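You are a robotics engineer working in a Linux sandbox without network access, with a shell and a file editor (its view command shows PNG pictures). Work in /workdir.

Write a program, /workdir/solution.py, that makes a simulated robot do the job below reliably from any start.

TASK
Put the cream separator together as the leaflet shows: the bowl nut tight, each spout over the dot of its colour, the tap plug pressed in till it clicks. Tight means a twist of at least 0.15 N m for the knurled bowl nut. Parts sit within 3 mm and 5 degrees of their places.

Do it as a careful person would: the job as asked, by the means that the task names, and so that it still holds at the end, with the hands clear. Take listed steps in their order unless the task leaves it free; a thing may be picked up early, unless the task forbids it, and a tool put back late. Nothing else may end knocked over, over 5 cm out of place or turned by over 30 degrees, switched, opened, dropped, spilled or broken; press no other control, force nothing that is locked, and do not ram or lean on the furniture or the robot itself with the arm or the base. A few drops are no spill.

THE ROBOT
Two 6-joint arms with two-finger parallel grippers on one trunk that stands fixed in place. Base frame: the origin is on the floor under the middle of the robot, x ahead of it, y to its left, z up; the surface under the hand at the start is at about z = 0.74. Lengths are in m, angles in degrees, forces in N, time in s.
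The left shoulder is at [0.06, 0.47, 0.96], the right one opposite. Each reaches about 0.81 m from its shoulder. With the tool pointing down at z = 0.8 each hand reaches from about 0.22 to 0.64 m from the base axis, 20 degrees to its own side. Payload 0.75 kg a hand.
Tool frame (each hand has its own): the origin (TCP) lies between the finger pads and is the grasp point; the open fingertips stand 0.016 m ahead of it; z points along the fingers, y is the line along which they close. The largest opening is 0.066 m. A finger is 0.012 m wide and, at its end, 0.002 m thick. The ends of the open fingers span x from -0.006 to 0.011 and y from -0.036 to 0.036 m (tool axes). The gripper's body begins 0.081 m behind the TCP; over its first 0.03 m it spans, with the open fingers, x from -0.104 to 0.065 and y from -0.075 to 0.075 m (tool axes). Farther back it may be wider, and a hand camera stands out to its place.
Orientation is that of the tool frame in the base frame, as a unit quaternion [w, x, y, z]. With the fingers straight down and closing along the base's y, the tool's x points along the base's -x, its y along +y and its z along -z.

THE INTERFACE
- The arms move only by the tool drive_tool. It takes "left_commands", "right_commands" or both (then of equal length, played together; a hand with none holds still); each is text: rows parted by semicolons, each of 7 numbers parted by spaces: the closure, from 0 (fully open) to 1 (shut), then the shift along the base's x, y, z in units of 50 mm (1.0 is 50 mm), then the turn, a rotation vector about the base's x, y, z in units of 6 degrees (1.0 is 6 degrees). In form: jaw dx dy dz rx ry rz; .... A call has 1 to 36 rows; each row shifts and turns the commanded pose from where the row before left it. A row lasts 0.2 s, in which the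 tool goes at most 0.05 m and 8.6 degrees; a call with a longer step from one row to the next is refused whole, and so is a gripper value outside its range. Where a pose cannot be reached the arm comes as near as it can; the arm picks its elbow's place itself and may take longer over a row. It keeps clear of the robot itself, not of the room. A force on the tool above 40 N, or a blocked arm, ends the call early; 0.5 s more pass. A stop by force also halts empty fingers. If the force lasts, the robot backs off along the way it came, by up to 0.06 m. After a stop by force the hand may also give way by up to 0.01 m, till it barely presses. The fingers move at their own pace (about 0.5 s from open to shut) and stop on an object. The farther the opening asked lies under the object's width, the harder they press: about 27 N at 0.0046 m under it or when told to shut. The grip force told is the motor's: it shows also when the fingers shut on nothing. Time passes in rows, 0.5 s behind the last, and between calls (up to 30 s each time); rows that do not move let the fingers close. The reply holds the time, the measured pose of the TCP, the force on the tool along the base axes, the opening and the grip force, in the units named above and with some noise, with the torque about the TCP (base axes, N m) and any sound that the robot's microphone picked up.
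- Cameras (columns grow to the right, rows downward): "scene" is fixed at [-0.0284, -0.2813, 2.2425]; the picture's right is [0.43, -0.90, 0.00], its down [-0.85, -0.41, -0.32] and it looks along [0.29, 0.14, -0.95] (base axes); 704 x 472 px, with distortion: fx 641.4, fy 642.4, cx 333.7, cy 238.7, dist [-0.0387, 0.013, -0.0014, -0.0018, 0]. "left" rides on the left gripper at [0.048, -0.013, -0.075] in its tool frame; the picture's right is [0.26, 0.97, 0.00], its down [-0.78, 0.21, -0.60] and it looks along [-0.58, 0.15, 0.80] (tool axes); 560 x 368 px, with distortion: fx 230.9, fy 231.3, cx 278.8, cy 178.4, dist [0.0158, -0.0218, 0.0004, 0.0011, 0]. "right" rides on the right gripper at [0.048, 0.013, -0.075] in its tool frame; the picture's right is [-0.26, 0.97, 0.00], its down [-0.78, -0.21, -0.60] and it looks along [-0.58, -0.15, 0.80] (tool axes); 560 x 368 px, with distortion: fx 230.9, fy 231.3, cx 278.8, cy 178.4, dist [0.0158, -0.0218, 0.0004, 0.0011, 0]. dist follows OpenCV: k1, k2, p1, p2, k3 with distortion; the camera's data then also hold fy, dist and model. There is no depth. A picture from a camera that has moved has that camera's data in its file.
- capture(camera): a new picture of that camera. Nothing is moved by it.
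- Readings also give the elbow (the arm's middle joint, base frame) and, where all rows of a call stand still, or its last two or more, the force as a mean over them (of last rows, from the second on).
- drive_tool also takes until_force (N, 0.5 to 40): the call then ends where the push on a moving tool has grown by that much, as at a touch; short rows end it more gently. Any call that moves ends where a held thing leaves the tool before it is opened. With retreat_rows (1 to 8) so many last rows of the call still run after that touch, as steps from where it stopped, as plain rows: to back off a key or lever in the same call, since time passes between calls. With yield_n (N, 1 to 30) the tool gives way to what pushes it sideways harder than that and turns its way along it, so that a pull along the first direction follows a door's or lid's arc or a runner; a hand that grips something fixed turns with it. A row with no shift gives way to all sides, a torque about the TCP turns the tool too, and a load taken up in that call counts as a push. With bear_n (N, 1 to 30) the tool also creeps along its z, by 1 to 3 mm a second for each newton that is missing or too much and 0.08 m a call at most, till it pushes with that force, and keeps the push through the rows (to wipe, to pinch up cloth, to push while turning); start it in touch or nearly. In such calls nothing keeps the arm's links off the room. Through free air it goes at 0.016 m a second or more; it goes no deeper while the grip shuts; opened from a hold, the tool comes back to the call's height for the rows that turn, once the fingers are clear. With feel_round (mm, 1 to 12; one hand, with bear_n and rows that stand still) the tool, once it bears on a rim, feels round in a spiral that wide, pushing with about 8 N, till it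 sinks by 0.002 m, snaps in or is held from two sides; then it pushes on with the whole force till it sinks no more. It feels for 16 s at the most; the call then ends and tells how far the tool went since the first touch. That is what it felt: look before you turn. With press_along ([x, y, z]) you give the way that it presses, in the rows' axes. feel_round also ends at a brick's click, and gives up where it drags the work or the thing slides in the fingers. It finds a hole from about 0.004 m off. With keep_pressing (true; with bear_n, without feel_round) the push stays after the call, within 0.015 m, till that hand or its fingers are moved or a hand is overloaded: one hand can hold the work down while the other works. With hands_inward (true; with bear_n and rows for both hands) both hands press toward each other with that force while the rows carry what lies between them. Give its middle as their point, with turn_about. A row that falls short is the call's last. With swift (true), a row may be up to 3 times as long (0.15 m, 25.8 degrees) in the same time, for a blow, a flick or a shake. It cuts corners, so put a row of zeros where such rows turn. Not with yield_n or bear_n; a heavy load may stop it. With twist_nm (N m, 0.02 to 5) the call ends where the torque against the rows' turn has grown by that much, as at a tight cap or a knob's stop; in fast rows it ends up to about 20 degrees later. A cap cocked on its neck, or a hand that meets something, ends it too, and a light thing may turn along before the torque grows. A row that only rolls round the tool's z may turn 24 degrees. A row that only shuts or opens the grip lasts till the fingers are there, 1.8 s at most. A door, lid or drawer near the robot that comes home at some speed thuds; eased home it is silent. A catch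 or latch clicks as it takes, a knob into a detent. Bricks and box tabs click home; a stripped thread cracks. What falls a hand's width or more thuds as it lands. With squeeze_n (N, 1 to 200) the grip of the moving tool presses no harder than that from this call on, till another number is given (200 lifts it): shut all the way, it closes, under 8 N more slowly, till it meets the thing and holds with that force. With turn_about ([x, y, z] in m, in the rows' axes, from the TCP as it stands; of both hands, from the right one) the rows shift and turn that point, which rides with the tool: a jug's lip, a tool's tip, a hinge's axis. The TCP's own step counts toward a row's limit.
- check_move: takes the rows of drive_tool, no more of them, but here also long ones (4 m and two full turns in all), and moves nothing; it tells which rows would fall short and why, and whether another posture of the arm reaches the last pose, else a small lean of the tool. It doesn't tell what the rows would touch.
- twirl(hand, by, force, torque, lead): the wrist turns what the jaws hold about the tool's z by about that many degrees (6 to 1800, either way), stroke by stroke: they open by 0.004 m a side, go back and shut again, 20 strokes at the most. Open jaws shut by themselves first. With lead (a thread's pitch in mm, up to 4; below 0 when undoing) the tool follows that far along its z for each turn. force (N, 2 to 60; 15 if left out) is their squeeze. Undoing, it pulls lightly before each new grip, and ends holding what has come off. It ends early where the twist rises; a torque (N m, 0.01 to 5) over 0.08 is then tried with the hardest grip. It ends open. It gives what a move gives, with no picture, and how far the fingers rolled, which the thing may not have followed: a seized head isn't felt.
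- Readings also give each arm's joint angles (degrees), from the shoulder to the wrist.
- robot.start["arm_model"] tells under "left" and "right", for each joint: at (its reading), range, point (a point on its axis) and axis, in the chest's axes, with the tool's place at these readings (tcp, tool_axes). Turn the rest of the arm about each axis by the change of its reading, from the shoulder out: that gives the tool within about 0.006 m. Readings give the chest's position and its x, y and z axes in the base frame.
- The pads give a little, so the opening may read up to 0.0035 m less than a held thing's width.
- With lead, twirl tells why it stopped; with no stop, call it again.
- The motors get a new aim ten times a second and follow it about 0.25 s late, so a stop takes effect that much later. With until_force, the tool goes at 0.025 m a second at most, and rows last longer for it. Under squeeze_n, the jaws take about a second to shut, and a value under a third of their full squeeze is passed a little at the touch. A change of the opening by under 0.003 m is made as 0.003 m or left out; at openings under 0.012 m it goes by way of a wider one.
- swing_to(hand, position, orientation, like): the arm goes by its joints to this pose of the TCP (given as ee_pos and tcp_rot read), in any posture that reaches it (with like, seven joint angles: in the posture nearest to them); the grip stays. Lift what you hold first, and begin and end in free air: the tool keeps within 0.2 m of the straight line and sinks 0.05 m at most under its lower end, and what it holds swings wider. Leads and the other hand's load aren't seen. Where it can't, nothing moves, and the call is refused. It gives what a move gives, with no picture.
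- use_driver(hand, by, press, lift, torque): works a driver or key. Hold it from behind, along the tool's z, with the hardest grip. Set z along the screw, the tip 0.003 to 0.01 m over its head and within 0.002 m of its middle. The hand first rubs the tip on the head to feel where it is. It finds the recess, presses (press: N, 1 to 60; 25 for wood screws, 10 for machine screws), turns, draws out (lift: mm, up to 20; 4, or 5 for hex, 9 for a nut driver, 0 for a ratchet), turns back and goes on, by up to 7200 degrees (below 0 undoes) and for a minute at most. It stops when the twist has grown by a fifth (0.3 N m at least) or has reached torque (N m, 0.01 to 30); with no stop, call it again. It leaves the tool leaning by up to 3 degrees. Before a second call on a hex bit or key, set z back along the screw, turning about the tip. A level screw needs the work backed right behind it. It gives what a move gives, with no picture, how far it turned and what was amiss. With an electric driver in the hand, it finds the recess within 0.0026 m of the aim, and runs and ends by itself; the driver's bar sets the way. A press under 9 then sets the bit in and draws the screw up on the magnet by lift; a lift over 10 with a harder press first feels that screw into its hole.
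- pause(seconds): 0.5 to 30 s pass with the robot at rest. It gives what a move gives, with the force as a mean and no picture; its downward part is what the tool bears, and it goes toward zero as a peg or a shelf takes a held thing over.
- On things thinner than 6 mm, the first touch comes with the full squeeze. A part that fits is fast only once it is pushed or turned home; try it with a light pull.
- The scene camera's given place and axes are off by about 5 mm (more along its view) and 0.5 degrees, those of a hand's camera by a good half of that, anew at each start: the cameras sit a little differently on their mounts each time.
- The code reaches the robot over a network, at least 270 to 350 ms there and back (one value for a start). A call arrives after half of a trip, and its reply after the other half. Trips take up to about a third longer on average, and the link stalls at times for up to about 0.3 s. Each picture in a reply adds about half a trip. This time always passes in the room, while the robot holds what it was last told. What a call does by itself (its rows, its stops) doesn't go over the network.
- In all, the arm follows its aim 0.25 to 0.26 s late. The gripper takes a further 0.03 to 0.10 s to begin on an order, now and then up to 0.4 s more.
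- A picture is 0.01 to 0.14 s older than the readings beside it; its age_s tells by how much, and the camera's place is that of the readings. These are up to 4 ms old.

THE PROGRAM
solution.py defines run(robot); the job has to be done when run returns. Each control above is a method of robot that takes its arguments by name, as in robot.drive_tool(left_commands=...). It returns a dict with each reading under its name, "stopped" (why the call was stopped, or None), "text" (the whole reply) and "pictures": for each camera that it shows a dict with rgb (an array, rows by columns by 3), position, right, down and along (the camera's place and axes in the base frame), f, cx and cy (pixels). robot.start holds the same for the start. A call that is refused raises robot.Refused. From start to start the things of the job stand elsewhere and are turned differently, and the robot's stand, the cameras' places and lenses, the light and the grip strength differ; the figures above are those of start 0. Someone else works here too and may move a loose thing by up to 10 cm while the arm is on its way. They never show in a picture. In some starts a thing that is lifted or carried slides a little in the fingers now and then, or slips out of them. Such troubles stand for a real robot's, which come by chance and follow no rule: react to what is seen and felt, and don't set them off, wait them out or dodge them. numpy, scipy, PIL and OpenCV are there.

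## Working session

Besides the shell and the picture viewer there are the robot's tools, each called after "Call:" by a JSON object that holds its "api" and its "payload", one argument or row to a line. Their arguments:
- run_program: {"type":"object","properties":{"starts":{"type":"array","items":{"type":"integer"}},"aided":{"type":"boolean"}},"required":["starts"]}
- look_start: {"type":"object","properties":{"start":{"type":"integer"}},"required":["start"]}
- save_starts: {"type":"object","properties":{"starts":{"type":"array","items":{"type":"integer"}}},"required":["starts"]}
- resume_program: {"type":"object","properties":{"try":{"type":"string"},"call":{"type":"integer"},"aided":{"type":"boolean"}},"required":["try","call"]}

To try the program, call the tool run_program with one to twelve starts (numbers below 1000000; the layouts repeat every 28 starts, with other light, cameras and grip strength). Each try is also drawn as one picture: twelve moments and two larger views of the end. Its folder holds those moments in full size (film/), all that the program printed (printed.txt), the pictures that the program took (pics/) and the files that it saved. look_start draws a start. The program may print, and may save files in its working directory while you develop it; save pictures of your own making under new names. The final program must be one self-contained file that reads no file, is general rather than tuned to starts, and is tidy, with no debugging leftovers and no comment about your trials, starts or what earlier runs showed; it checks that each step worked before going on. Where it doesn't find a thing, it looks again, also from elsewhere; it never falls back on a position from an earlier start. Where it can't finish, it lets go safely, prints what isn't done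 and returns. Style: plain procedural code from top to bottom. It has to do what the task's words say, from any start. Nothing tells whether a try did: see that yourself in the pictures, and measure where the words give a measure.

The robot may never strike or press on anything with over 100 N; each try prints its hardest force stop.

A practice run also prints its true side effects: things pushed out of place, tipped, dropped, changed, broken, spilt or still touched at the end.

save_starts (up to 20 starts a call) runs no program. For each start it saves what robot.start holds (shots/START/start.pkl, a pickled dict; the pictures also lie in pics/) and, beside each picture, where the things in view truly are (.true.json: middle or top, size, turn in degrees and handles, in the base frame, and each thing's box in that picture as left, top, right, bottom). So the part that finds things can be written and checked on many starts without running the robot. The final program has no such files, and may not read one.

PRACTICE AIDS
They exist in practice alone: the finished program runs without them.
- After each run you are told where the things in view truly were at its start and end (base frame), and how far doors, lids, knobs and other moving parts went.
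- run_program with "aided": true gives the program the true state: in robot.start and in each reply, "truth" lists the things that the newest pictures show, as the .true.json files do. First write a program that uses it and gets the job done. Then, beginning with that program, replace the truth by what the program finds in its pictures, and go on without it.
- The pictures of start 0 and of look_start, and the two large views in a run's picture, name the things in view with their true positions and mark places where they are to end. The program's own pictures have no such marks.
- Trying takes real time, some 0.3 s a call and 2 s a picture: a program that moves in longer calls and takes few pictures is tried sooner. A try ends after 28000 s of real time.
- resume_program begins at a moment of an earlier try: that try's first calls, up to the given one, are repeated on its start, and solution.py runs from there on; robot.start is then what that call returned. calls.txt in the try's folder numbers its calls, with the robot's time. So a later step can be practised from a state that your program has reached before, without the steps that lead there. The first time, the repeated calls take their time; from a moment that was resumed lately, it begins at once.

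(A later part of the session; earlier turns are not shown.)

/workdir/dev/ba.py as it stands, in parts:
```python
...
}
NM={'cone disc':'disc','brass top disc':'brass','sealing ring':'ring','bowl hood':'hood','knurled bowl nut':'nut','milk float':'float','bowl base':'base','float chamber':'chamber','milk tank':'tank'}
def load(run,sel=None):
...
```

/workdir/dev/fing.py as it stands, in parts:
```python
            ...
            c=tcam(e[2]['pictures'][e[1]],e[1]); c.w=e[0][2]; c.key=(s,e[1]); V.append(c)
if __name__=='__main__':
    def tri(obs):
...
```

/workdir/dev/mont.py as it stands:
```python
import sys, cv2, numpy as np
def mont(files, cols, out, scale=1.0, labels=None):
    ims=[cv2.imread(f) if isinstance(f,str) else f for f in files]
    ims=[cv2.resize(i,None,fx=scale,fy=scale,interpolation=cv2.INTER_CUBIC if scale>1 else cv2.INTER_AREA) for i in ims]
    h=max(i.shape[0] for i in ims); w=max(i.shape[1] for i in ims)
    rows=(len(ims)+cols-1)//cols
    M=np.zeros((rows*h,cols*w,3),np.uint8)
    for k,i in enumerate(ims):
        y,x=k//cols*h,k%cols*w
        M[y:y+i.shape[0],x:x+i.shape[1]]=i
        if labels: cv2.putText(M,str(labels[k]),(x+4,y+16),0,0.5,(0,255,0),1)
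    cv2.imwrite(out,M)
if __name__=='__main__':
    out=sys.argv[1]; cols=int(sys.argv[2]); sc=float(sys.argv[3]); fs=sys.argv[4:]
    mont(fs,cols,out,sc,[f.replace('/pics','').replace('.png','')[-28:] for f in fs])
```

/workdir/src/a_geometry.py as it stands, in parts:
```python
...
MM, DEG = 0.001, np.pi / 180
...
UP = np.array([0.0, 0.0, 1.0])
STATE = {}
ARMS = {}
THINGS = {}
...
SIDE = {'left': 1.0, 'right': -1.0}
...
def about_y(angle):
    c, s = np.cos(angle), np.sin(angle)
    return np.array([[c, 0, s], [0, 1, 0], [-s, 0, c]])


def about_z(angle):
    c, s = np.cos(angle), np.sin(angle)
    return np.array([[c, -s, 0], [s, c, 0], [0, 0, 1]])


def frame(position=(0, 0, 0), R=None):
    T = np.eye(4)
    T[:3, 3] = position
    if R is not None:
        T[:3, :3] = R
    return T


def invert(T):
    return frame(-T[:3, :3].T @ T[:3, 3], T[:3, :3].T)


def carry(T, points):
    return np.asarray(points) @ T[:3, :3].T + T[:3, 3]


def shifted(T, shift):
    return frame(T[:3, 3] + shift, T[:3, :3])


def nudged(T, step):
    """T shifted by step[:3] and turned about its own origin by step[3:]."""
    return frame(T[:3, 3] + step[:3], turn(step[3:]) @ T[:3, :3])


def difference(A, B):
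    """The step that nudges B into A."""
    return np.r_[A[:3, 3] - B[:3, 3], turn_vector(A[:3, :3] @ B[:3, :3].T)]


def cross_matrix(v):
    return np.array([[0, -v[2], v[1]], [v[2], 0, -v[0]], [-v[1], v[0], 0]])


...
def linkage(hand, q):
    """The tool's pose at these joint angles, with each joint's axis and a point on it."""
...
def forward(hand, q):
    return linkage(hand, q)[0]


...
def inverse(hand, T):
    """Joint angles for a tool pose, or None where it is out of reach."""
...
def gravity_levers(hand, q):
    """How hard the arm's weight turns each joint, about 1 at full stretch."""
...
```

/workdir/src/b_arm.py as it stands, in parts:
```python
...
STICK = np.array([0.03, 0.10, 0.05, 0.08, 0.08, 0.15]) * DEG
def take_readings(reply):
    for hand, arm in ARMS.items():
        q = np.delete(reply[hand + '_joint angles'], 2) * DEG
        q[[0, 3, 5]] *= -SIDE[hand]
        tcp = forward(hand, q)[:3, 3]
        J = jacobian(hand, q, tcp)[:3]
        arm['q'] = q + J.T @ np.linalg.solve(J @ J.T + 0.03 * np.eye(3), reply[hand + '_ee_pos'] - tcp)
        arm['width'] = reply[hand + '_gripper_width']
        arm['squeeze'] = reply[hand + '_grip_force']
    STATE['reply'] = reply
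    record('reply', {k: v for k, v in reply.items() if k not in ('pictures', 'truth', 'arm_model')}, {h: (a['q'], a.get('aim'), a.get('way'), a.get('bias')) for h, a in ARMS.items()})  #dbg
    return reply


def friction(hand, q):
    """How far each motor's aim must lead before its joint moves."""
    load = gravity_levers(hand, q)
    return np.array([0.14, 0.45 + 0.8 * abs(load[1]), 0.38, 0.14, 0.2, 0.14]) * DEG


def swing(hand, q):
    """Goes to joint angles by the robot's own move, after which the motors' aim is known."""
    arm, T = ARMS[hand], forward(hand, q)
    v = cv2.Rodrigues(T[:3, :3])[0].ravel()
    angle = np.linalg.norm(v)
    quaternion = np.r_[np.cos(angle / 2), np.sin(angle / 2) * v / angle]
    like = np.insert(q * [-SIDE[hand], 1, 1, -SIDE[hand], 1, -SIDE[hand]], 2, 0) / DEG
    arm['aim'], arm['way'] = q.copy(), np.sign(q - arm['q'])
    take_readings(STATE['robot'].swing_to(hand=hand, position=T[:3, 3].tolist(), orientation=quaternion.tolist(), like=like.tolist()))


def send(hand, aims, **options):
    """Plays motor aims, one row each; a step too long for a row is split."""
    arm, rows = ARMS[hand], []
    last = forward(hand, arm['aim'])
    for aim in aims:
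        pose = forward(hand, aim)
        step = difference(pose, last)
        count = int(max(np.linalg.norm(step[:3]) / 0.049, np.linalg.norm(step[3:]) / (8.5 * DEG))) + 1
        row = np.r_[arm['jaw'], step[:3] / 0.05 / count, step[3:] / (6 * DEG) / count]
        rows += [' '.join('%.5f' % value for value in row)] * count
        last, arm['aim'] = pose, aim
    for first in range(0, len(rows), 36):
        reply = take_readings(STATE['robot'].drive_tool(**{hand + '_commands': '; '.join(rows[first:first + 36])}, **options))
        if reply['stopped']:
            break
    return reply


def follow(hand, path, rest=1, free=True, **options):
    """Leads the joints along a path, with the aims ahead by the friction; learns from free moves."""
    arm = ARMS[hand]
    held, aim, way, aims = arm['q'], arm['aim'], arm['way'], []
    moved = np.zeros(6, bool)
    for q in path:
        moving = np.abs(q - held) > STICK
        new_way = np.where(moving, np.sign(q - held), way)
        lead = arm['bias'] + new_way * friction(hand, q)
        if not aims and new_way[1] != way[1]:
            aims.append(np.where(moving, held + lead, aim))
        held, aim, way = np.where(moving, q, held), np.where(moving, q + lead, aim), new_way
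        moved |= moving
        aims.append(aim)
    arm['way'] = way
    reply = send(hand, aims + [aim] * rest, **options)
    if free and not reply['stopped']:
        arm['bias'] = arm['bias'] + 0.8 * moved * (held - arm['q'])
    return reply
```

```bash
cd /workdir; python - <<'E'
s=open('src/b_arm.py').read()
a=s.index('def friction'); b=s.index('def send')
s=s[:a]+'''def lead(hand, q, way):
    """How far each motor's aim lies from its joint while that moves this way, by sag and friction."""
    load = gravity_levers(hand, q)
    friction = np.array([0.14, 0.40 + 0.95 * abs(load[1]), 0.42, 0.14, 0.22, 0.14])
    return (way * friction - load * [0, 1.6, 0.45, 0.3, 0.35, 0]) * DEG


'''+s[b:]
a=s.index('def follow')
s=s[:a]+'''def follow(hand, path, rest=1, free=True, **options):
    """Leads the joints along a path. A move in free air also shows where the aim has drifted to."""
    arm = ARMS[hand]
    held, aim, way, aims = arm['q'], arm['aim'], arm['way'], []
    moved = np.zeros(6, bool)
    for q in path:
        moving = np.abs(q - held) > STICK
        new_way = np.where(moving, np.sign(q - held), way)
        ahead = lead(hand, q, new_way)
        if not aims and new_way[1] != way[1]:
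            aims.append(np.where(moving, held + ahead, aim))
        held, aim, way = np.where(moving, q, held), np.where(moving, q + ahead, aim), new_way
        moved |= moving
        aims.append(aim)
    arm['way'] = way
    reply = send(hand, aims + [aim] * rest, **options)
    if reply['stopped']:
        arm['way'] = np.zeros(6)
        arm['aim'] = arm['q'] + lead(hand, arm['q'], arm['way'])
    elif free:
        arm['aim'] = arm['aim'] + 0.8 * moved * (arm['q'] - held)
    return reply


'''
s=s.replace(", a.get('bias'))",")")
open('src/b_arm.py','w').write(s)
E
cat > src/c_shapes.py <<'E'
# ---------------------------------------------------------------- the parts

def body(outline, place=None, edges=True):
    """A solid of revolution: (radius, height) corners in mm, up the outside and down the inside."""
    return {'outline': np.reshape(outline, (-1, 2)) * MM, 'place': frame() if place is None else place, 'edges': edges}


PIPE_PLACE = frame([0, 0, 0], about_y(90 * DEG))
DOTS = {'blue spout': np.array([-43.3, 62.4, 7.2]) * MM, 'yellow spout': np.array([-43.3, -62.4, 7.2]) * MM}
SHAPES = {
    'stand': [body([50, 7, 35.2, 22, 35.2, 56, 52, 67.4, 52, 96.4, 45.7, 96.4, 45.7, 76, 12.1, 76, 12.1, 88.2, 4.9, 88.2, 4.9, 109, 0, 112]),
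              body([9.3, 0, 0, 0], frame(DOTS['blue spout'])), body([9.3, 0, 0, 0], frame(DOTS['yellow spout'])),
              body([36, 0, 36, 140, 0, 140], frame([0.1, 0, 0]), edges=False)],
    'base': [body([35.2, 0, 35.2, 4.7, 27.8, 4.7, 27.8, 8.9, 13, 8.9, 13, 30.4, 7.8, 30.4, 7.8, 72.4, 4.8, 75.4, 4.8, 87, 0, 87])],
    'ring': [body([29.7, 0, 35, 0, 35, 5, 29.7, 5, 29.7, 0])],
    'disc': [body([29.6, 0, 29.6, 2, 12.8, 24.3, 8.5, 24.3])],
    'top disc': [body([29.6, 0, 29.6, 2, 11.6, 24.3, 11.6, 34.3, 8.1, 34.3])],
    'hood': [body([35.3, 0, 35.3, 27.5, 16.2, 54.3, 16.2, 66, 7.8, 66])],
    'nut': [body([14.6, 0, 14.6, 13, 4.4, 13])],
    'blue spout': [body([52.1, 8.7, 52.1, 58, 45.3, 58, 45.3, 43, 42.5, 43, 42.5, 30]),
                   body([7, 53, 7, 116], shifted(PIPE_PLACE, [0, 0, 0.02]))],
    'yellow spout': [body([52.1, 8.5, 52.1, 42, 45.4, 42, 45.4, 14, 25, 14, 25, 21, 21.5, 21, 21.5, 0]),
                     body([7, 53, 7, 116], shifted(PIPE_PLACE, [0, 0, 0.02]))],
    'chamber': [body([52.1, 8.2, 52.1, 46, 46.3, 46, 46.3, 10.6, 30.2, 10.6, 30.2, 14.2, 27.7, 14.2, 27.7, 10.6, 3.2, 10.6])],
    'float': [body([25, 0, 25, 10.9, 6.9, 10.9, 6.9, 26, 0, 26])],
    'tank': [body([44, 0, 80, 50, 80, 80, 76.2, 80, 76.2, 50, 47.8, 11.1, 9.9, 11.1, 9.9, 25.6, 4.5, 25.6])],
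    'holder': [body([24, 0, 24, 4.6, 12, 4.6, 12, 20, 4.4, 20])],
    'plug': [body([0, 0, 4, 0, 4, 12, 7.5, 12, 7.5, 16, 5, 16, 5, 62, 12, 62, 12, 82, 0, 82])],
}

# The outline of a finger as its camera sees it, and two hulls round it: x, distance from the pad, z.
FINGER_EDGE = np.array([[-19.16, 5.12, -35.02], [-1.15, 0.15, 15.09], [8.54, 0.63, 16.58], [16.7, 19.3, -24.86]]) * MM
FINGER_HULLS = [np.array([[-1.2, 0.1, 15.1], [8.5, 0.6, 16.6], [-30, 8.1, -65], [20.8, 28.6, -45.6], [-30, 33, -65]]) * MM,
                np.array([[16, 23, -36], [23, 32, -39], [35, 5, -59], [32, 18, -78], [-19, 31, -70], [-30, 8.1, -65]]) * MM]


E
cat > src/d_belief.py <<'E'
# ---------------------------------------------------------------- what is known, as one Kalman filter

# An arm's errors: joint offsets, their wander with posture, sag, the camera's mount, the shoulder's place.
OFFSET, WANDER, SAG, MOUNT, ROOT = slice(0, 6), slice(6, 12), slice(12, 16), slice(16, 22), slice(22, 25)
ARM_SPREAD = np.r_[np.array([0.8, 0.8, 0.8, 2.5, 3, 3]) * DEG, np.array([0.08, 0.08, 0.1, 0.15, 0.15, 0.15]) * DEG,
                   np.full(4, 0.4 * DEG), np.full(3, 3 * MM), np.full(3, 0.2 * DEG), np.full(3, 1 * MM)]


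def new_slot(spread):
    old = STATE['P']
    STATE['P'] = np.pad(old, (0, len(spread)))
    STATE['P'][len(old):, len(old):] = np.diag(np.square(spread))
    return np.arange(len(old), len(old) + len(spread))


def spread_of(sideways, upward, tilt, yaw=0.0):
    return np.array([sideways * MM, sideways * MM, upward * MM, tilt * DEG, tilt * DEG, yaw * DEG])


def believe(name, T, spread, parent=None, kind=None):
    """Sets a thing's pose afresh, in the room or relative to a hand or to another thing."""
    if name not in THINGS:
        THINGS[name] = {'kind': kind or name, 'slot': new_slot(spread)}
    slot = THINGS[name]['slot']
    THINGS[name].update(T=T, parent=parent, lost=False)
    STATE['P'][slot] = 0
    STATE['P'][:, slot] = 0
    STATE['P'][np.ix_(slot, slot)] = np.diag(np.square(spread)) if np.ndim(spread) == 1 else spread


def joint_errors(hand, q):
    errors = ARMS[hand]['errors']
    return errors[OFFSET] + errors[WANDER] + np.r_[0, errors[SAG], 0] * gravity_levers(hand, q)


def tool_pose(hand, q=None):
    """Where the tool truly is at these readings."""
    q = ARMS[hand]['q'] if q is None else q
    return shifted(forward(hand, q + joint_errors(hand, q)), ARMS[hand]['errors'][ROOT])


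def readings_for(hand, T):
    """The joint readings at which the tool truly has this pose, or None."""
    true = inverse(hand, shifted(T, -ARMS[hand]['errors'][ROOT]))
    return None if true is None else true - joint_errors(hand, true - ARMS[hand]['errors'][OFFSET])


def camera_mount(hand):
    return nudged(ARMS[hand]['mount'], ARMS[hand]['errors'][MOUNT])


def camera_pose(view):
    return tool_pose(view['hand'], view['q']) @ camera_mount(view['hand'])


def pose_of(name, view=None):
    """The pose of a thing or a hand in the room, now or when the picture was taken."""
    if name is None:
        return frame()
    if name in ARMS:
        return tool_pose(name, view['q'] if view and view['hand'] == name else None)
    return pose_of(THINGS[name]['parent'], view) @ THINGS[name]['T']


def step_twists(R, centre):
    """Twists about the room's origin for shifts along the axes R and turns about them through a centre."""
    return np.block([[R, cross_matrix(centre) @ R], [np.zeros((3, 3)), R]])


def twists(name, view):
    """How each number in the filter moves a thing or a hand."""
    out = np.zeros((6, len(STATE['P'])))
    if name in ARMS:
        q, slot = view['q'] if view['hand'] == name else ARMS[name]['q'], ARMS[name]['slot']
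        _, axes, pivots = linkage(name, q + joint_errors(name, q))
        joints = np.hstack([np.cross(pivots, axes), axes]).T
        out[:, slot[OFFSET]] = out[:, slot[WANDER]] = joints
        out[:, slot[SAG]] = (joints * gravity_levers(name, q))[:, 1:5]
        out[:3, slot[ROOT]] = np.eye(3)
    elif name is not None:
        parent = THINGS[name]['parent']
        out = twists(parent, view)
        out[:, THINGS[name]['slot']] = step_twists(pose_of(parent, view)[:3, :3], pose_of(name, view)[:3, 3])
    return out


def predict(view, name):
    """The pose of a thing or a hand in the camera's frame, and how the filter's numbers nudge it."""
    hand, camera, T = view['hand'], camera_pose(view), pose_of(name, view)
    relative = twists(name, view) - twists(hand, view)
    relative[:, ARMS[hand]['slot'][MOUNT]] -= step_twists(tool_pose(hand, view['q'])[:3, :3], camera[:3, 3])
    return invert(camera) @ T, np.linalg.solve(step_twists(camera[:3, :3], T[:3, 3]), relative)


def correct(step):
    for arm in ARMS.values():
        arm['errors'] = arm['errors'] + step[arm['slot']]
    for thing in THINGS.values():
        thing['T'] = nudged(thing['T'], step[thing['slot']])


def absorb(view, name, fit):
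    """Updates the filter with a pose fitted in a picture."""
    P, H, total = STATE['P'], fit['information'], np.zeros(len(STATE['P']))
    for _ in range(3):
        T, A = predict(view, name)
        gain = P @ A.T @ np.linalg.inv(np.eye(6) + H @ A @ P @ A.T)
        step = gain @ (fit['pull'] + H @ (difference(fit['T'], T) + A @ total)) - total
        correct(step)
        total += step
        if np.abs(step).max() < 0.003:
            break
    P = P - gain @ H @ A @ P
    STATE['P'] = (P + P.T) / 2


def let_wander(hand, q):
    """The part of an arm's error that goes with its posture is forgotten as the arm moves."""
    arm = ARMS[hand]
    kept = np.exp(-np.linalg.norm(q - arm['seen_at']) / (50 * DEG) - 0.03)
    slot = arm['slot'][WANDER]
    arm['errors'][WANDER] *= kept
    STATE['P'][slot] *= kept
    STATE['P'][:, slot] *= kept
    STATE['P'][slot, slot] += (1 - kept ** 2) * ARM_SPREAD[WANDER] ** 2
    arm['seen_at'] = q


E
cat > src/e_vision.py <<'E'
# ---------------------------------------------------------------- seeing

BINS = 8


def given_camera(picture):
    u, _, v = np.linalg.svd(np.array([picture['right'], picture['down'], picture['along']], float).T)
    return frame(picture['position'], u @ v)


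def project(view, points):
    """Pixels of points that are given in the camera's frame."""
    xy = points[..., :2] / np.maximum(points[..., 2:], 0.003)
    x, y = xy[..., 0], xy[..., 1]
    k1, k2, p1, p2 = view['dist'][:4]
    r2 = np.minimum(x * x + y * y, 2.5)
    radial = 1 + k1 * r2 + k2 * r2 * r2
    bent = np.stack([x * radial + 2 * p1 * x * y + p2 * (r2 + 2 * x * x), y * radial + p1 * (r2 + 2 * y * y) + 2 * p2 * x * y], -1)
    return bent * view['focal'] + view['centre']


def edge_pixels(view, T, points, tangents):
    at = project(view, carry(T, points))
    along = project(view, carry(T, points + 1e-4 * tangents)) - at
    along /= np.linalg.norm(along, axis=1, keepdims=True) + 1e-12
    return at, np.c_[-along[:, 1], along[:, 0]]


def pixel_values(image, at):
    """Values at whole pixels, zero outside the picture."""
    columns, rows = np.rint(at).astype(int).T
    inside = (columns >= 0) & (rows >= 0) & (columns < image.shape[1]) & (rows < image.shape[0])
    return (image[rows * inside, columns * inside].T * inside).T


def clear_of_fingers(view):
    clear = np.zeros(view['image'].shape[:2], np.uint8)
    clear[5:-5, 5:-5] = 1
    tool = invert(camera_mount(view['hand']))
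    for side in (1, -1):
        for hull in FINGER_HULLS:
            corners = project(view, carry(tool, (hull + [0, view['width'] / 2, 0]) * [1, side, 1]))
            cv2.fillConvexPoly(clear, cv2.convexHull(np.rint(corners).astype(np.int32)), 0)
    return cv2.erode(clear, np.ones((7, 7)))


def make_view(hand, picture):
    image = cv2.GaussianBlur(16 * np.sqrt(picture['rgb'].astype(np.float32) + 8), (0, 0), 0.7)
    view = {'hand': hand, 'rgb': picture['rgb'], 'image': image, 'width': ARMS[hand]['width'], 'dist': picture['dist'],
            'focal': np.array([picture['f'], picture['fy']]), 'centre': np.array([picture['cx'], picture['cy']])}
    q = inverse(hand, given_camera(picture) @ invert(ARMS[hand]['mount']))
    view['q'] = ARMS[hand]['q'] if q is None else q
    let_wander(hand, view['q'])
    view['clear'] = clear_of_fingers(view)
    return view


def photograph(hand):
    picture = STATE['robot'].capture(camera=hand)['pictures'][hand]
    record_picture(hand, picture)  #dbg
    return make_view(hand, picture)


def edge_maps(view):
    """For each direction of an edge's normal, how much more edge lies at a pixel than round about."""
    if 'maps' not in view:
        gx, gy = (cv2.Sobel(view['image'], cv2.CV_32F, *order, scale=1 / 8) for order in ((1, 0), (0, 1)))
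        cosine, sine = (gx * gx - gy * gy).mean(2), 2 * (gx * gy).mean(2)
        size = np.hypot(cosine, sine) + 1e-6
        strength = size / (size + 9) * view['clear']
        view['maps'] = []
        for angle in np.arange(BINS, dtype=np.float32) * 2 * np.pi / BINS:
            response = strength * np.maximum((cosine * np.cos(angle) + sine * np.sin(angle)) / size, 0) ** 2
            view['maps'].append(cv2.GaussianBlur(response, (0, 0), 0.8) - 0.8 * cv2.GaussianBlur(response, (0, 0), 4))
    return view['maps']


def hidden(points, eye, outline):
    """Which points have a solid of revolution between them and the eye, all in that solid's frame."""
    rays = eye - points
    length = np.linalg.norm(rays, axis=1, keepdims=True)
    (x, y, z), (u, v, w) = points.T[..., None], (rays / length).T[..., None]
    (r0, z0), (r1, z1) = outline[:-1].T, outline[1:].T
    flat = np.abs(z1 - z0) < 1e-6
    slope = (r1 - r0) / np.where(flat, 1, z1 - z0)
    radius = r0 + slope * (z - z0)
    a, b, c = u * u + v * v - (slope * w) ** 2, x * u + y * v - radius * slope * w, x * x + y * y - radius ** 2
    with np.errstate(all='ignore'):
        t = (z0 - z) / w
        reach = np.hypot(x + t * u, y + t * v)
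        hit = flat & (t > 1e-4) & (t < length) & ((reach - r0) * (reach - r1) <= 0)
        root = np.sqrt(b * b - a * c)
        for t in ((-b - root) / a, (-b + root) / a):
            part = (z + t * w - z0) / (z1 - z0)
            hit |= ~flat & (t > 1e-4) & (t < length) & (part >= 0) & (part <= 1)
    return hit.any(1)


def body_edges(outline, eye, spacing):
    """Points on a solid's corner circles and flanks, their tangents and the way out of the solid."""
    sides = np.diff(outline, axis=0)
    outward = sides[:, ::-1] * [1, -1] / np.linalg.norm(sides, axis=1, keepdims=True)
    corner_way = np.r_[outward[:1], outward] + np.r_[outward, outward[-1:]]
    rows = []
    for corner, way in zip(outline, corner_way):
        count = max(10, int(2 * np.pi * corner[0] / spacing)) if corner[0] > 0 else 0
        rows.append(np.c_[np.arange(count) * 2 * np.pi / max(count, 1), np.tile(np.r_[corner, way, 1, 0, 0], (count, 1))])
    for corner, side, way in zip(outline, sides, outward):
        if abs(side[1]) > 3 * MM:
            cosine = (corner[0] + side[0] / side[1] * (eye[2] - corner[1])) / np.hypot(eye[0], eye[1])
            count = max(1, int(np.hypot(*side) / spacing)) if abs(cosine) < 0.97 else 0
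            for sign in (1, -1):
                angle = np.arctan2(eye[1], eye[0]) + sign * np.arccos(np.clip(cosine, -1, 1))
                along = corner + side * ((np.arange(count) + 0.5) / max(count, 1))[:, None]
                rows.append(np.c_[np.full(count, angle), along, np.tile(np.r_[way, 0, side / np.hypot(*side)], (count, 1))])
    angle, r, z, out_r, out_z, round_, along_r, along_z = np.concatenate(rows).T
    c, s = np.cos(angle), np.sin(angle)
    return np.c_[r * c, r * s, z], np.c_[along_r * c - round_ * s, along_r * s + round_ * c, along_z], np.c_[out_r * c, out_r * s, out_z]


def blocked(kind, T, points):
    """Which points, in the camera's frame, lie behind a thing of this kind at the pose T."""
    out = np.zeros(len(points), bool)
    for solid in SHAPES[kind]:
        back = invert(T @ solid['place'])
        out |= hidden(carry(back, points), back[:3, 3], solid['outline'])
    return out


def visible_edges(view, kind, T, pitch=4.0):
    """Edge points and tangents, in its own frame, that a thing at the pose T turns to the camera."""
    found = []
    for solid in SHAPES[kind]:
        if solid['edges']:
            eye = invert(T @ solid['place'])[:3, 3]
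            spacing = pitch * np.linalg.norm(eye - solid['outline'][:, 1].mean() * UP) / view['focal'][0]
            points, tangents, outward = body_edges(solid['outline'], eye, spacing)
            R = solid['place'][:3, :3]
            found.append(np.c_[carry(solid['place'], points), tangents @ R.T, outward @ R.T])
    points, tangents, outward = np.hsplit(np.concatenate(found), 3)
    seen = ~blocked(kind, T, carry(T, points + 0.2 * MM * outward))
    return points[seen], tangents[seen]


def uncovered(view, name, points):
    """Which points, in the camera's frame, are in the picture and hidden by no finger and no other thing."""
    free = (pixel_values(view['clear'], project(view, points)) > 0) & (points[:, 2] > 0.02)
    room = invert(camera_pose(view))
    for other, thing in THINGS.items():
        if other != name and not thing['lost'] and free.any():
            T = room @ pose_of(other, view)
            rays = points[free]
            nearest = rays * np.clip(rays @ T[:3, 3] / (rays * rays).sum(1), 0, 1)[:, None]
            if np.linalg.norm(nearest - T[:3, 3], axis=1).min() < REACH[thing['kind']]:
                free[free] = ~blocked(thing['kind'], T, rays * (1 - 1.5 * MM / np.linalg.norm(rays, axis=1, keepdims=True)))
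    return free


REACH = {kind: max(np.linalg.norm(solid['place'][:3, 3]) + np.hypot(*solid['outline'].T).max() for solid in solids)
         for kind, solids in SHAPES.items()}


def sum_over_shifts(images, at, reach):
    """For each shift of the points by up to reach pixels, the sum of each one's image at its place."""
    total = np.zeros((2 * reach + 1, 2 * reach + 1), np.float32)
    for image, (column, row) in zip(images, np.rint(at).astype(int) - reach):
        patch = image[max(row, 0):max(row + 2 * reach + 1, 0), max(column, 0):max(column + 2 * reach + 1, 0)]
        total[max(-row, 0):max(-row, 0) + patch.shape[0], max(-column, 0):max(-column, 0) + patch.shape[1]] += patch
    return total


def match_scores(view, at, normals, reach):
    maps = edge_maps(view)
    bins = np.rint(np.arctan2(normals[:, 1], normals[:, 0]) / np.pi * BINS).astype(int) % BINS
    seen = sum_over_shifts([view['clear']] * len(at), at, reach)
    return sum_over_shifts([maps[k] for k in bins], at, reach) / np.maximum(seen, 0.7 * len(at))


def nearest_edges(view, at, normals, reach):
    """How far along each normal the likeliest edge lies, and its strength (zero where there is none)."""
    steps = np.arange(-reach - 1, reach + 1.01, 0.5)
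    lanes = []
    for aside in (-1.2, 0, 1.2):
        grid = ((at + aside * normals[:, ::-1] * [1, -1])[:, None] + steps[:, None] * normals[:, None]).astype(np.float32)
        lanes.append(cv2.remap(view['image'], grid[..., 0], grid[..., 1], cv2.INTER_CUBIC, borderMode=cv2.BORDER_REPLICATE))
    section = sum(lanes) / 3
    slope = np.linalg.norm(section[:, 2:] - section[:, :-2], axis=2) / np.sqrt(3)
    inner = slope[:, 1:-1]
    merit = (inner >= slope[:, :-2]) * (inner > slope[:, 2:]) * (inner > 2) * np.sqrt(inner) * np.exp(-(steps[2:-2] / reach) ** 2)
    rows, best = np.arange(len(at)), merit.argmax(1)
    before, peak, after = slope[rows, best], slope[rows, best + 1], slope[rows, best + 2]
    offset = steps[best + 2] + 0.25 * (before - after) / np.minimum(before - 2 * peak + after, -1e-6)
    return offset, peak * (merit.max(1) > 0)


def pixel_rates(view, T, points, normals):
    """How a nudge of the pose T moves each point along its normal in the picture."""
    P = carry(T, points)
    scaled = normals * view['focal'] / P[:, 2:]
    rate = np.c_[scaled, -(scaled * P[:, :2]).sum(1) / P[:, 2]]
    return np.c_[rate, np.cross(P - T[:3, 3], rate)]


def pull_to_edges(view, fit, points, targets, normals, weights, tolerance):
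    """Moves the fitted pose so that the points meet their targets, as far as its prior lets it."""
    weights = weights * 25 / (25 + weights.sum()) / 0.3 ** 2
    for _ in range(3):
        misses = ((targets - project(view, carry(fit['T'], points))) * normals).sum(1)
        J = pixel_rates(view, fit['T'], points, normals)
        weighted = J.T * weights / (1 + (misses / tolerance) ** 2)
        H, away = weighted @ J, difference(fit['T'], fit['prior'])
        balance = np.linalg.solve(np.eye(6) + H @ fit['C'], weighted @ misses + H @ away)
        fit.update(T=nudged(fit['T'], fit['C'] @ balance - away), information=H, pull=balance, surprise=balance @ fit['C'] @ balance)


def coarse_match(view, fit, points, tangents):
    """Slides and scales the edges over the picture as far as the pose is in doubt; returns how far."""
    at, normals = edge_pixels(view, fit['T'], points, tangents)
    middle, centre = at.mean(0), points.mean(0)
    radial = (at - middle) / np.maximum(np.linalg.norm(at - middle, axis=1, keepdims=True), 1e-6)
    slide = pixel_rates(view, fit['T'], np.array([centre, centre]), np.eye(2))
    slide = slide @ fit['C'] @ slide.T + np.eye(2)
    size = np.linalg.norm(at - middle, axis=1).mean()
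    grow = pixel_rates(view, fit['T'], points, radial).mean(0) - pixel_rates(view, fit['T'], centre[None], radial.mean(0)[None])[0]
    steps = min(int(2.5 * np.sqrt(grow @ fit['C'] @ grow) / 1.5), 4)
    reach = int(min(3.5 * np.sqrt(slide.diagonal().max()), 60))
    shifts = np.stack(np.meshgrid(*[np.arange(-reach, reach + 1)] * 2), -1)
    unlikely = 0.004 * ((shifts @ np.linalg.inv(slide)) * shifts).sum(2)
    best = None
    for step in range(-steps, steps + 1):
        scaled = middle + (at - middle) * (1 + 1.5 * step / size)
        scores = match_scores(view, scaled, normals, reach) - unlikely
        if best is None or scores.max() > best[0]:
            best = scores.max(), scaled + shifts.reshape(-1, 2)[scores.argmax()]
    pull_to_edges(view, fit, np.r_[points, points], np.r_[best[1], best[1]], np.repeat(np.eye(2), len(at), 0), np.full(2 * len(at), 0.01), 1e3)
    return reach


def fit_pose(view, name, edges=None):
    """Fits a thing to the picture near where it is believed to be; None if too little of it shows."""
    T, A = predict(view, name)
    fit = {'T': T, 'prior': T, 'C': A @ STATE['P'] @ A.T}
    for reach in (None, 3, 2, 1.5):
        if edges is not None:
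            points, tangents = edges
        elif reach in (None, 3):
            points, tangents = visible_edges(view, THINGS[name]['kind'], fit['T'])
            free = uncovered(view, name, carry(fit['T'], points))
            points, tangents, fit['shown'] = points[free], tangents[free], free.mean() if len(free) else 0
        if len(points) < 12:
            return None
        if reach is None:
            coarse_match(view, fit, points, tangents)
            continue
        at, normals = edge_pixels(view, fit['T'], points, tangents)
        offsets, strength = nearest_edges(view, at, normals, reach)
        pull_to_edges(view, fit, points, at + offsets[:, None] * normals, normals, np.minimum(strength / 8, 1), 0.15 * reach + 0.2)
    at, normals = edge_pixels(view, fit['T'], points, tangents)
    offsets, strength = nearest_edges(view, at, normals, 1.5)
    fit['quality'] = np.mean(np.minimum(strength / 5, 1) * np.exp(-(offsets / 0.9) ** 2))
    fit['count'] = len(points)
    fit['drawn'] = at, np.minimum(strength / 5, 1) * np.exp(-(offsets / 0.9) ** 2)  #dbg
    return fit


def finger_edges(width):
    points, tangents = [], []
    for side in (1, -1):
        corners = (FINGER_EDGE + [0, width / 2, 0]) * [1, side, 1]
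        for a, b, parts in zip(corners, corners[1:], (np.linspace(0.2, 0.95, 24), np.linspace(0.25, 0.75, 8), np.linspace(0.05, 0.8, 24))):
            points += [a + part * (b - a) for part in parts]
            tangents += [(b - a) / np.linalg.norm(b - a)] * len(parts)
    return np.array(points), np.array(tangents)


def calibrate_mount(view):
    """Finds how the camera sits on the hand from the outline of the open fingers."""
    view['clear'] = np.ones_like(view['clear'])
    fit = fit_pose(view, view['hand'], finger_edges(view['width']))
    view.pop('maps', None)
    if fit['quality'] > 0.7:
        absorb(view, view['hand'], dict(fit, information=4 * fit['information']))
    view['clear'] = clear_of_fingers(view)
    record('mount', view['hand'], fit['quality'])  #dbg
    return fit['quality'] > 0.7


def start_up(robot):
    STATE.update(robot=robot, P=np.zeros((0, 0)))
    THINGS.clear()
    for hand in SIDE:
        ARMS[hand] = {'jaw': 0.0, 'way': np.zeros(6), 'errors': np.zeros(len(ARM_SPREAD)), 'slot': new_slot(ARM_SPREAD)}
    take_readings(robot.start)
    for hand, arm in ARMS.items():
        arm['aim'] = arm['q'] + lead(hand, arm['q'], arm['way'])
        arm['seen_at'] = arm['q']
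        arm['mount'] = invert(forward(hand, arm['q'])) @ given_camera(robot.start['pictures'][hand])


E
cat > dev/dbg.py <<'E'
import pickle, time, copy
np.set_printoptions(precision=4, suppress=True, linewidth=200)
LOG = []
def record(*entry): LOG.append(entry)
def snapshot(): return copy.deepcopy((ARMS, THINGS, {k: (v.astype(np.float32) if k == 'P' else v) for k, v in STATE.items() if k not in ('robot', 'reply')}))
def record_picture(hand, picture): LOG.append(('picture', hand, picture, snapshot()))
def save_log(): pickle.dump(LOG, open('log.pkl', 'wb'))
E
cat > dev/lib.py <<'E'
import sys, glob, json, types
sys.path.insert(0, '/workdir/dev')
from mont import mont
for _f in sorted(glob.glob('/workdir/src/*.py')):
    exec(compile(open(_f).read(), _f, 'exec'))
    if 'a_geo' in _f: exec(open('/workdir/dev/dbg.py').read())
def restore(snap):
    a, t, s = copy.deepcopy(snap); ARMS.clear(); ARMS.update(a); THINGS.clear(); THINGS.update(t); STATE.update(s); STATE['P'] = STATE['P'].astype(float)
def draw(view, fits, scale=2, gamma=0.7, text=None):
    im = cv2.resize((255 * (view['rgb'][..., ::-1] / 255.) ** gamma).astype(np.uint8), None, fx=scale, fy=scale, interpolation=cv2.INTER_CUBIC)
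    for f in fits:
        if f:
            for u, g in zip(*f['drawn']): cv2.circle(im, tuple(int(x) for x in np.rint((u + .5) * scale - .5)), 1, (0, 255, 0) if g > 0.4 else (255, 0, 255), -1)
    im = cv2.rotate(im, cv2.ROTATE_180)
    if text: cv2.putText(im, text, (6, 24), 0, 0.7, (0, 255, 255), 2)
    return im
KIND = {'bowl base': 'base', 'sealing ring': 'ring', 'cone disc': 'disc', 'brass top disc': 'top disc', 'bowl hood': 'hood', 'skim milk spout': 'blue spout', 'cream spout': 'yellow spout', 'float chamber': 'chamber', 'milk float': 'float', 'milk tank': 'tank', 'knurled bowl nut': 'nut', 'tap plug': 'plug', 'tap stand': 'holder'}
E
cat > dev/t3.py <<'E'
exec(open('dev/lib.py').read())
ims=[]
for s in range(0,30):
    d=pickle.load(open(f'shots/{s}/start.pkl','rb')); start_up(types.SimpleNamespace(start=d)); t0=time.time(); line=f'{s}'
    for h in SIDE:
        v=make_view(h,d['pictures'][h]); ok=calibrate_mount(v); line+=f' {h} {LOG[-1][2]:.2f} {(ARMS[h]["errors"][MOUNT][:3]*1000).round(1)}'
    if s<8: print(line,round(time.time()-t0,2))
    elif LOG[-1][2]<0.85 or LOG[-2][2]<0.85: print(line)
# replay of the close views
d=pickle.load(open('shots/0/start.pkl','rb')); start_up(types.SimpleNamespace(start=d))
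for h in SIDE: calibrate_mount(make_view(h,d['pictures'][h]))
k=0
for t in json.load(open('shots/0/pics/000_scene.true.json'))['things']:
    kind=KIND[t['name']]; name=kind; p=np.r_[t['centre'][:2],t['foot_top_z'][0]]; R=np.eye(3)
    if kind=='disc': k+=1; name=f'disc {k}'
    if 'spout' in kind: R=about_z(t['yaw']*DEG); p=p-R@[.032,0,0]
    if kind=='base': continue
    believe(name,frame(p,R),spread_of(2,.3,.3,2*('spout' in kind)),kind=kind)
believe('stand',frame([.405,-.1,.74]),spread_of(2,.2,.1,.5)); believe('holder',frame([.26,-.1,.74]),spread_of(5,.2,.1))
L=pickle.load(open('runs/005_start0/log.pkl','rb'))
for i,e in enumerate(L[:37]):
    h=e[1]; t0=time.time(); take_readings({**d,**e[0][5]}); v=make_view(h,e[2]['pictures'][h]); cam=camera_pose(v)[:3,3]; fits=[]; line=''
    for name in sorted(THINGS,key=lambda n:np.linalg.norm(pose_of(n)[:3,3]-cam)):
        if np.linalg.norm(pose_of(name)[:3,3]-cam)>0.42: continue
        f=fit_pose(v,name)
        if f and f['shown']>0.3:
            fits.append(f); line+=f" {name[:6]}:{f['quality']:.2f}/{f['surprise']:.0f}"
            if f['quality']>0.35: absorb(v,name,f)
    print(i,line,f'[{time.time()-t0:.1f}s]'); ims.append(draw(v,fits))
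for h in SIDE: print(h,ARMS[h]['errors'][:16]/DEG,ARMS[h]['errors'][ROOT])
mont([ims[i] for i in (3,24,27,29)],2,'tmp/m.png',0.7)
E
python dev/t3.py
```

```text
0 left 0.95 [-5.  -0.2  1. ] right 0.96 [ 0.5  2.6 -1.7] 0.08
1 left 0.96 [ 4.2 -4.   0.2] right 0.88 [-4.3 -2.   3.5] 0.07
2 left 0.94 [-0.7 -2.   5.7] right 0.95 [-4.   0.9 -0.2] 0.07
3 left 0.95 [0.2 1.3 1.9] right 0.96 [-0.8  2.1  2.4] 0.07
4 left 0.93 [ 4.1  2.6 -3.3] right 0.95 [-2.1  1.2  3.3] 0.07
5 left 0.96 [ 0.9  2.8 -2.7] right 0.87 [ 1.4  1.3 -5.1] 0.08
6 left 0.95 [ 2.8 -0.8 -4. ] right 0.98 [ 1.  -0.8  0.2] 0.07
7 left 0.94 [-2.2  1.1  3.4] right 0.96 [-2.1 -0.5  0.1] 0.07
9 left 0.77 [4.3 2.8 0.2] right 0.97 [ 3.5  3.  -4. ]
0  disc 6:0.70/2 disc 5:0.85/2 top di:0.79/3 disc 3:0.79/3 hood:0.80/4 holder:0.64/1 [0.1s]
1  disc 6:0.72/1 disc 5:0.84/0 disc 3:0.70/0 hood:0.78/1 [0.1s]
2  disc 5:0.80/2 disc 6:0.72/0 disc 3:0.75/1 hood:0.72/7 [0.1s]
3  top di:0.81/5 disc 6:0.84/1 holder:0.64/4 stand:0.51/2 hood:0.77/4 [0.1s]
4  disc 6:0.83/2 top di:0.74/1 holder:0.65/1 stand:0.52/1 [0.1s]
5  [0.0s]
6  hood:0.79/4 [0.0s]
7  hood:0.82/2 nut:0.83/1 [0.0s]
8  hood:0.92/1 nut:0.90/1 [0.0s]
9  hood:0.77/1 nut:0.83/0 [0.0s]
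10  nut:0.84/1 [0.0s]
11  nut:0.76/2 hood:0.90/2 [0.0s]
12  ring:0.78/1 disc 1:0.84/1 disc 4:0.80/0 float:0.59/2 disc 5:0.68/4 hood:0.77/4 [0.1s]
13  ring:0.73/1 disc 1:0.79/2 disc 4:0.75/2 disc 5:0.70/1 float:0.69/2 hood:0.78/3 nut:0.85/1 [0.1s]
14  ring:0.80/0 float:0.71/2 disc 1:0.59/5 disc 4:0.73/1 disc 5:0.67/0 hood:0.80/2 nut:0.90/0 [0.1s]
15  float:0.74/3 ring:0.73/2 disc 1:0.74/4 hood:0.70/0 nut:0.81/1 [0.1s]
16  float:0.88/2 ring:0.63/4 nut:0.86/0 [0.1s]
17  float:0.74/1 ring:0.73/0 hood:0.78/0 nut:0.88/0 [0.1s]
18  stand:0.53/3 blue s:0.55/2 [0.1s]
19  stand:0.66/1 top di:0.70/7 disc 3:0.73/8 chambe:0.76/0 disc 2:0.76/1 [0.1s]
20  stand:0.71/0 top di:0.75/1 disc 3:0.77/2 disc 2:0.67/3 [0.1s]
21  stand:0.58/1 top di:0.71/7 disc 2:0.63/7 disc 6:0.62/0 [0.1s]
22  holder:0.90/1 stand:0.59/4 top di:0.67/2 disc 6:0.66/1 [0.1s]
23  holder:0.83/0 top di:0.69/1 stand:0.57/1 disc 6:0.76/1 disc 5:0.71/1 [0.1s]
24  holder:0.82/1 stand:0.62/1 top di:0.63/0 disc 6:0.60/1 disc 5:0.55/0 [0.1s]
25  blue s:0.71/3 holder:0.78/2 chambe:0.66/3 stand:0.66/1 tank:0.82/1 [0.1s]
26  blue s:0.78/1 stand:0.58/1 tank:0.73/5 [0.1s]
27  blue s:0.65/1 holder:0.86/0 chambe:0.67/1 stand:0.64/0 [0.1s]
28  yellow:0.77/6 blue s:0.75/1 tank:0.80/1 chambe:0.65/1 [0.1s]
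29  yellow:0.77/1 chambe:0.64/1 tank:0.83/3 [0.1s]
30  yellow:0.67/2 tank:0.74/2 chambe:0.69/1 [0.1s]
31  chambe:0.75/0 tank:0.87/1 stand:0.51/1 [0.1s]
32  chambe:0.67/0 tank:0.85/2 [0.1s]
33  chambe:0.61/0 tank:0.85/0 [0.1s]
34  tank:0.86/1 chambe:0.62/1 [0.0s]
35  tank:0.85/0 chambe:0.64/1 [0.0s]
36  tank:0.89/0 chambe:0.60/2 [0.0s]
left [ 0.7886 -0.131   0.1927 -2.2897  0.9944 -4.479  -0.0616  0.0801 -0.015  -0.0546 -0.121  -0.1615 -0.1069 -0.3784  0.0013 -0.198 ] [ 0.0018  0.0023 -0.0011]
right [ 0.1057  0.224  -0.0552 -0.5746  1.8634 -2.933   0.0375  0.0292  0.0455  0.0166 -0.0537  0.1055 -0.1903 -0.027  -0.0094  0.0169] [ 0.0038 -0.0011 -0.0008]
```

View /workdir/tmp/m.png

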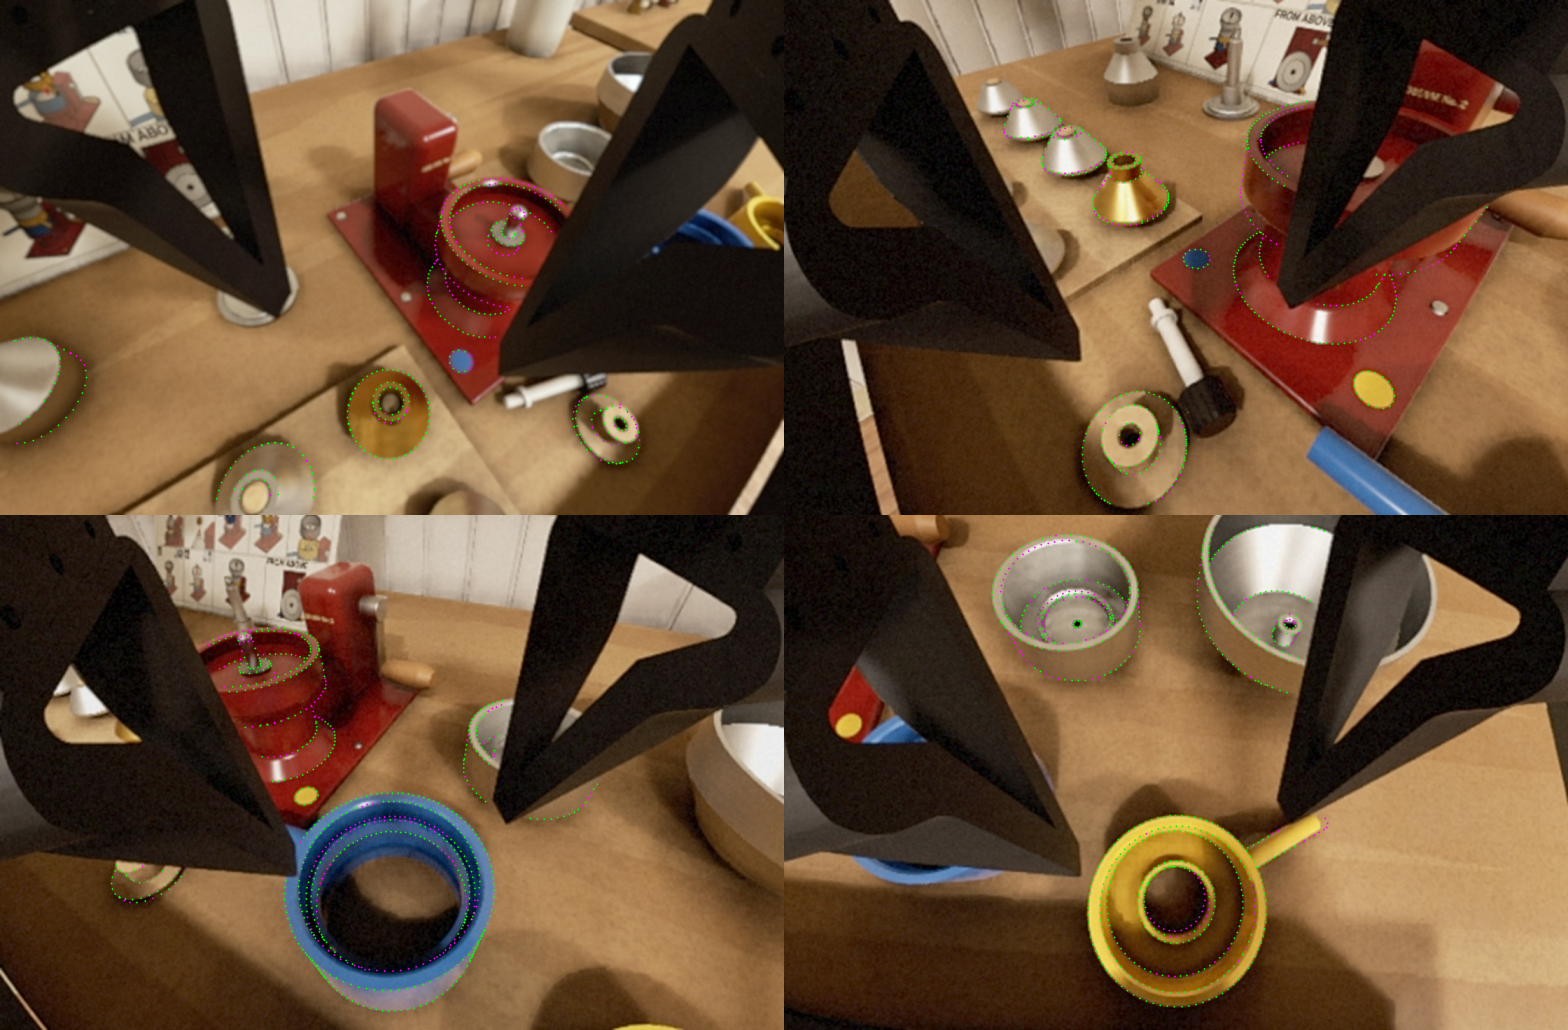

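```bash
cd /workdir; cat >> src/e_vision.py <<'E'
def surface_points(kind, T):
    """Points on the side of a thing that faces the camera, in the camera's frame."""
    solid = SHAPES[kind][0]
    outline, eye = solid['outline'], invert(T)[:3, 3]
    angles = np.arange(12) * np.pi / 6
    points = []
    for corner, side in zip(outline, np.diff(outline, axis=0)):
        length = np.hypot(*side)
        count = max(1, round(length / (0.3 * outline[:, 0].max())))
        for r, z in corner + side * ((np.arange(count) + 0.5) / count)[:, None]:
            outward = np.c_[np.cos(angles) * side[1], np.sin(angles) * side[1], np.full(12, -side[0])] / length
            ring = np.c_[r * np.cos(angles), r * np.sin(angles), np.full(12, z)] + 0.2 * MM * outward
            facing = ((eye - ring) * outward).sum(1) / np.linalg.norm(eye - ring, axis=1)
            points.append(ring[facing * length * r > 0.02 * outline[:, 0].max() ** 2])
    points = carry(T, np.concatenate(points))
    return points[~blocked(kind, T, points)]


E
cat > dev/t4.py <<'E'
exec(open('dev/lib.py').read())
import matplotlib; matplotlib.use('Agg'); import matplotlib.pyplot as plt
C={}
def truth_things(s):
    T={}
    for cam in ('scene','left','right'):
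        for t in json.load(open(f'shots/{s}/pics/000_{cam}.true.json'))['things']:
            if t['name'] in KIND: T[(t['name'],tuple(t['centre']))]=t
    return list(T.values())
def seed(s):
    k=0
    for t in truth_things(s):
        kind=KIND[t['name']]; name=kind; p=np.r_[t['centre'][:2],t['foot_top_z'][0]]; R=np.eye(3)
        if kind=='plug': continue
        if kind=='disc': k+=1; name=f'disc {k}'
        if 'spout' in kind: R=about_z(t['yaw']*DEG); p=p-R@[.032,0,0]
        believe(name,frame(p,R),spread_of(.5,.3,.3,1*('spout' in kind)),kind=kind)
if __name__=='__main__':
  for s in range(30):
    d=pickle.load(open(f'shots/{s}/start.pkl','rb')); start_up(types.SimpleNamespace(start=d)); seed(s)
    for h in SIDE:
        v=make_view(h,d['pictures'][h]); calibrate_mount(v); cam=camera_pose(v)[:3,3]
        g=np.stack(np.meshgrid(np.arange(.25,.62,.01),np.arange(-.6,.6,.01),[.74]),-1).reshape(-1,3); uv=project(v,carry(invert(camera_pose(v)),g)); uv=uv[pixel_values(v['clear'],uv)>0]
        ch=lambda px:np.c_[np.log((px[:,1]+8.)/(px[:,0]+8.)),np.log((px[:,2]+8.)/(px[:,0]+8.)),px.max(1)]
        ref=np.median(ch(pixel_values(v['rgb'],uv)),0); C.setdefault('table',[]).append((ch(pixel_values(v['rgb'],uv))[::8],ref))
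        for name in sorted(THINGS,key=lambda n:-REACH[THINGS[n]['kind']]*(n in('tank','chamber','blue spout','hood','ring'))):
            f=fit_pose(v,name)
            if f and f['shown']>0.6 and f['quality']>0.6 and f['surprise']<12:
                absorb(v,name,f); P=surface_points(THINGS[name]['kind'],f['T']); P=P[uncovered(v,name,P)]
                C.setdefault(THINGS[name]['kind'],[]).append((ch(pixel_values(v['rgb'],project(v,P))),ref))
  fig,ax=plt.subplots(1,2,figsize=(16,8))
  for i,(k,L) in enumerate(C.items()):
    M=np.array([np.median(a,0)-[r[0],r[1],0] for a,r in L]); A=np.concatenate([a-[r[0],r[1],0] for a,r in L]); print(k,len(L),np.percentile(M[:,0],[0,50,100]).round(2),np.percentile(M[:,1],[0,50,100]).round(2),np.percentile(M[:,2]/[r[2] for a,r in L],[0,50,100]).round(2))
    col=plt.cm.tab20(i*3%20); ax[0].scatter(M[:,0],M[:,1],color=col,label=k,s=14); A=A[np.random.permutation(len(A))[:400]]; ax[1].scatter(A[:,0],A[:,1],color=col,s=4)
  print(np.percentile([r for a,r in C['table']],[0,50,100],axis=0))
  ax[0].legend(); [a.grid() for a in ax]; [a.set(xlim=(-1,.8),ylim=(-1.3,1.5)) for a in ax]; plt.tight_layout(); plt.savefig('tmp/m.png',dpi=80)
E
python dev/t4.py
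```

```text
Traceback (most recent call last):
  File "/workdir/dev/t4.py", line 2, in <module>
    import matplotlib; matplotlib.use('Agg'); import matplotlib.pyplot as plt
    ^^^^^^^^^^^^^^^^^
ModuleNotFoundError: No module named 'matplotlib'
```

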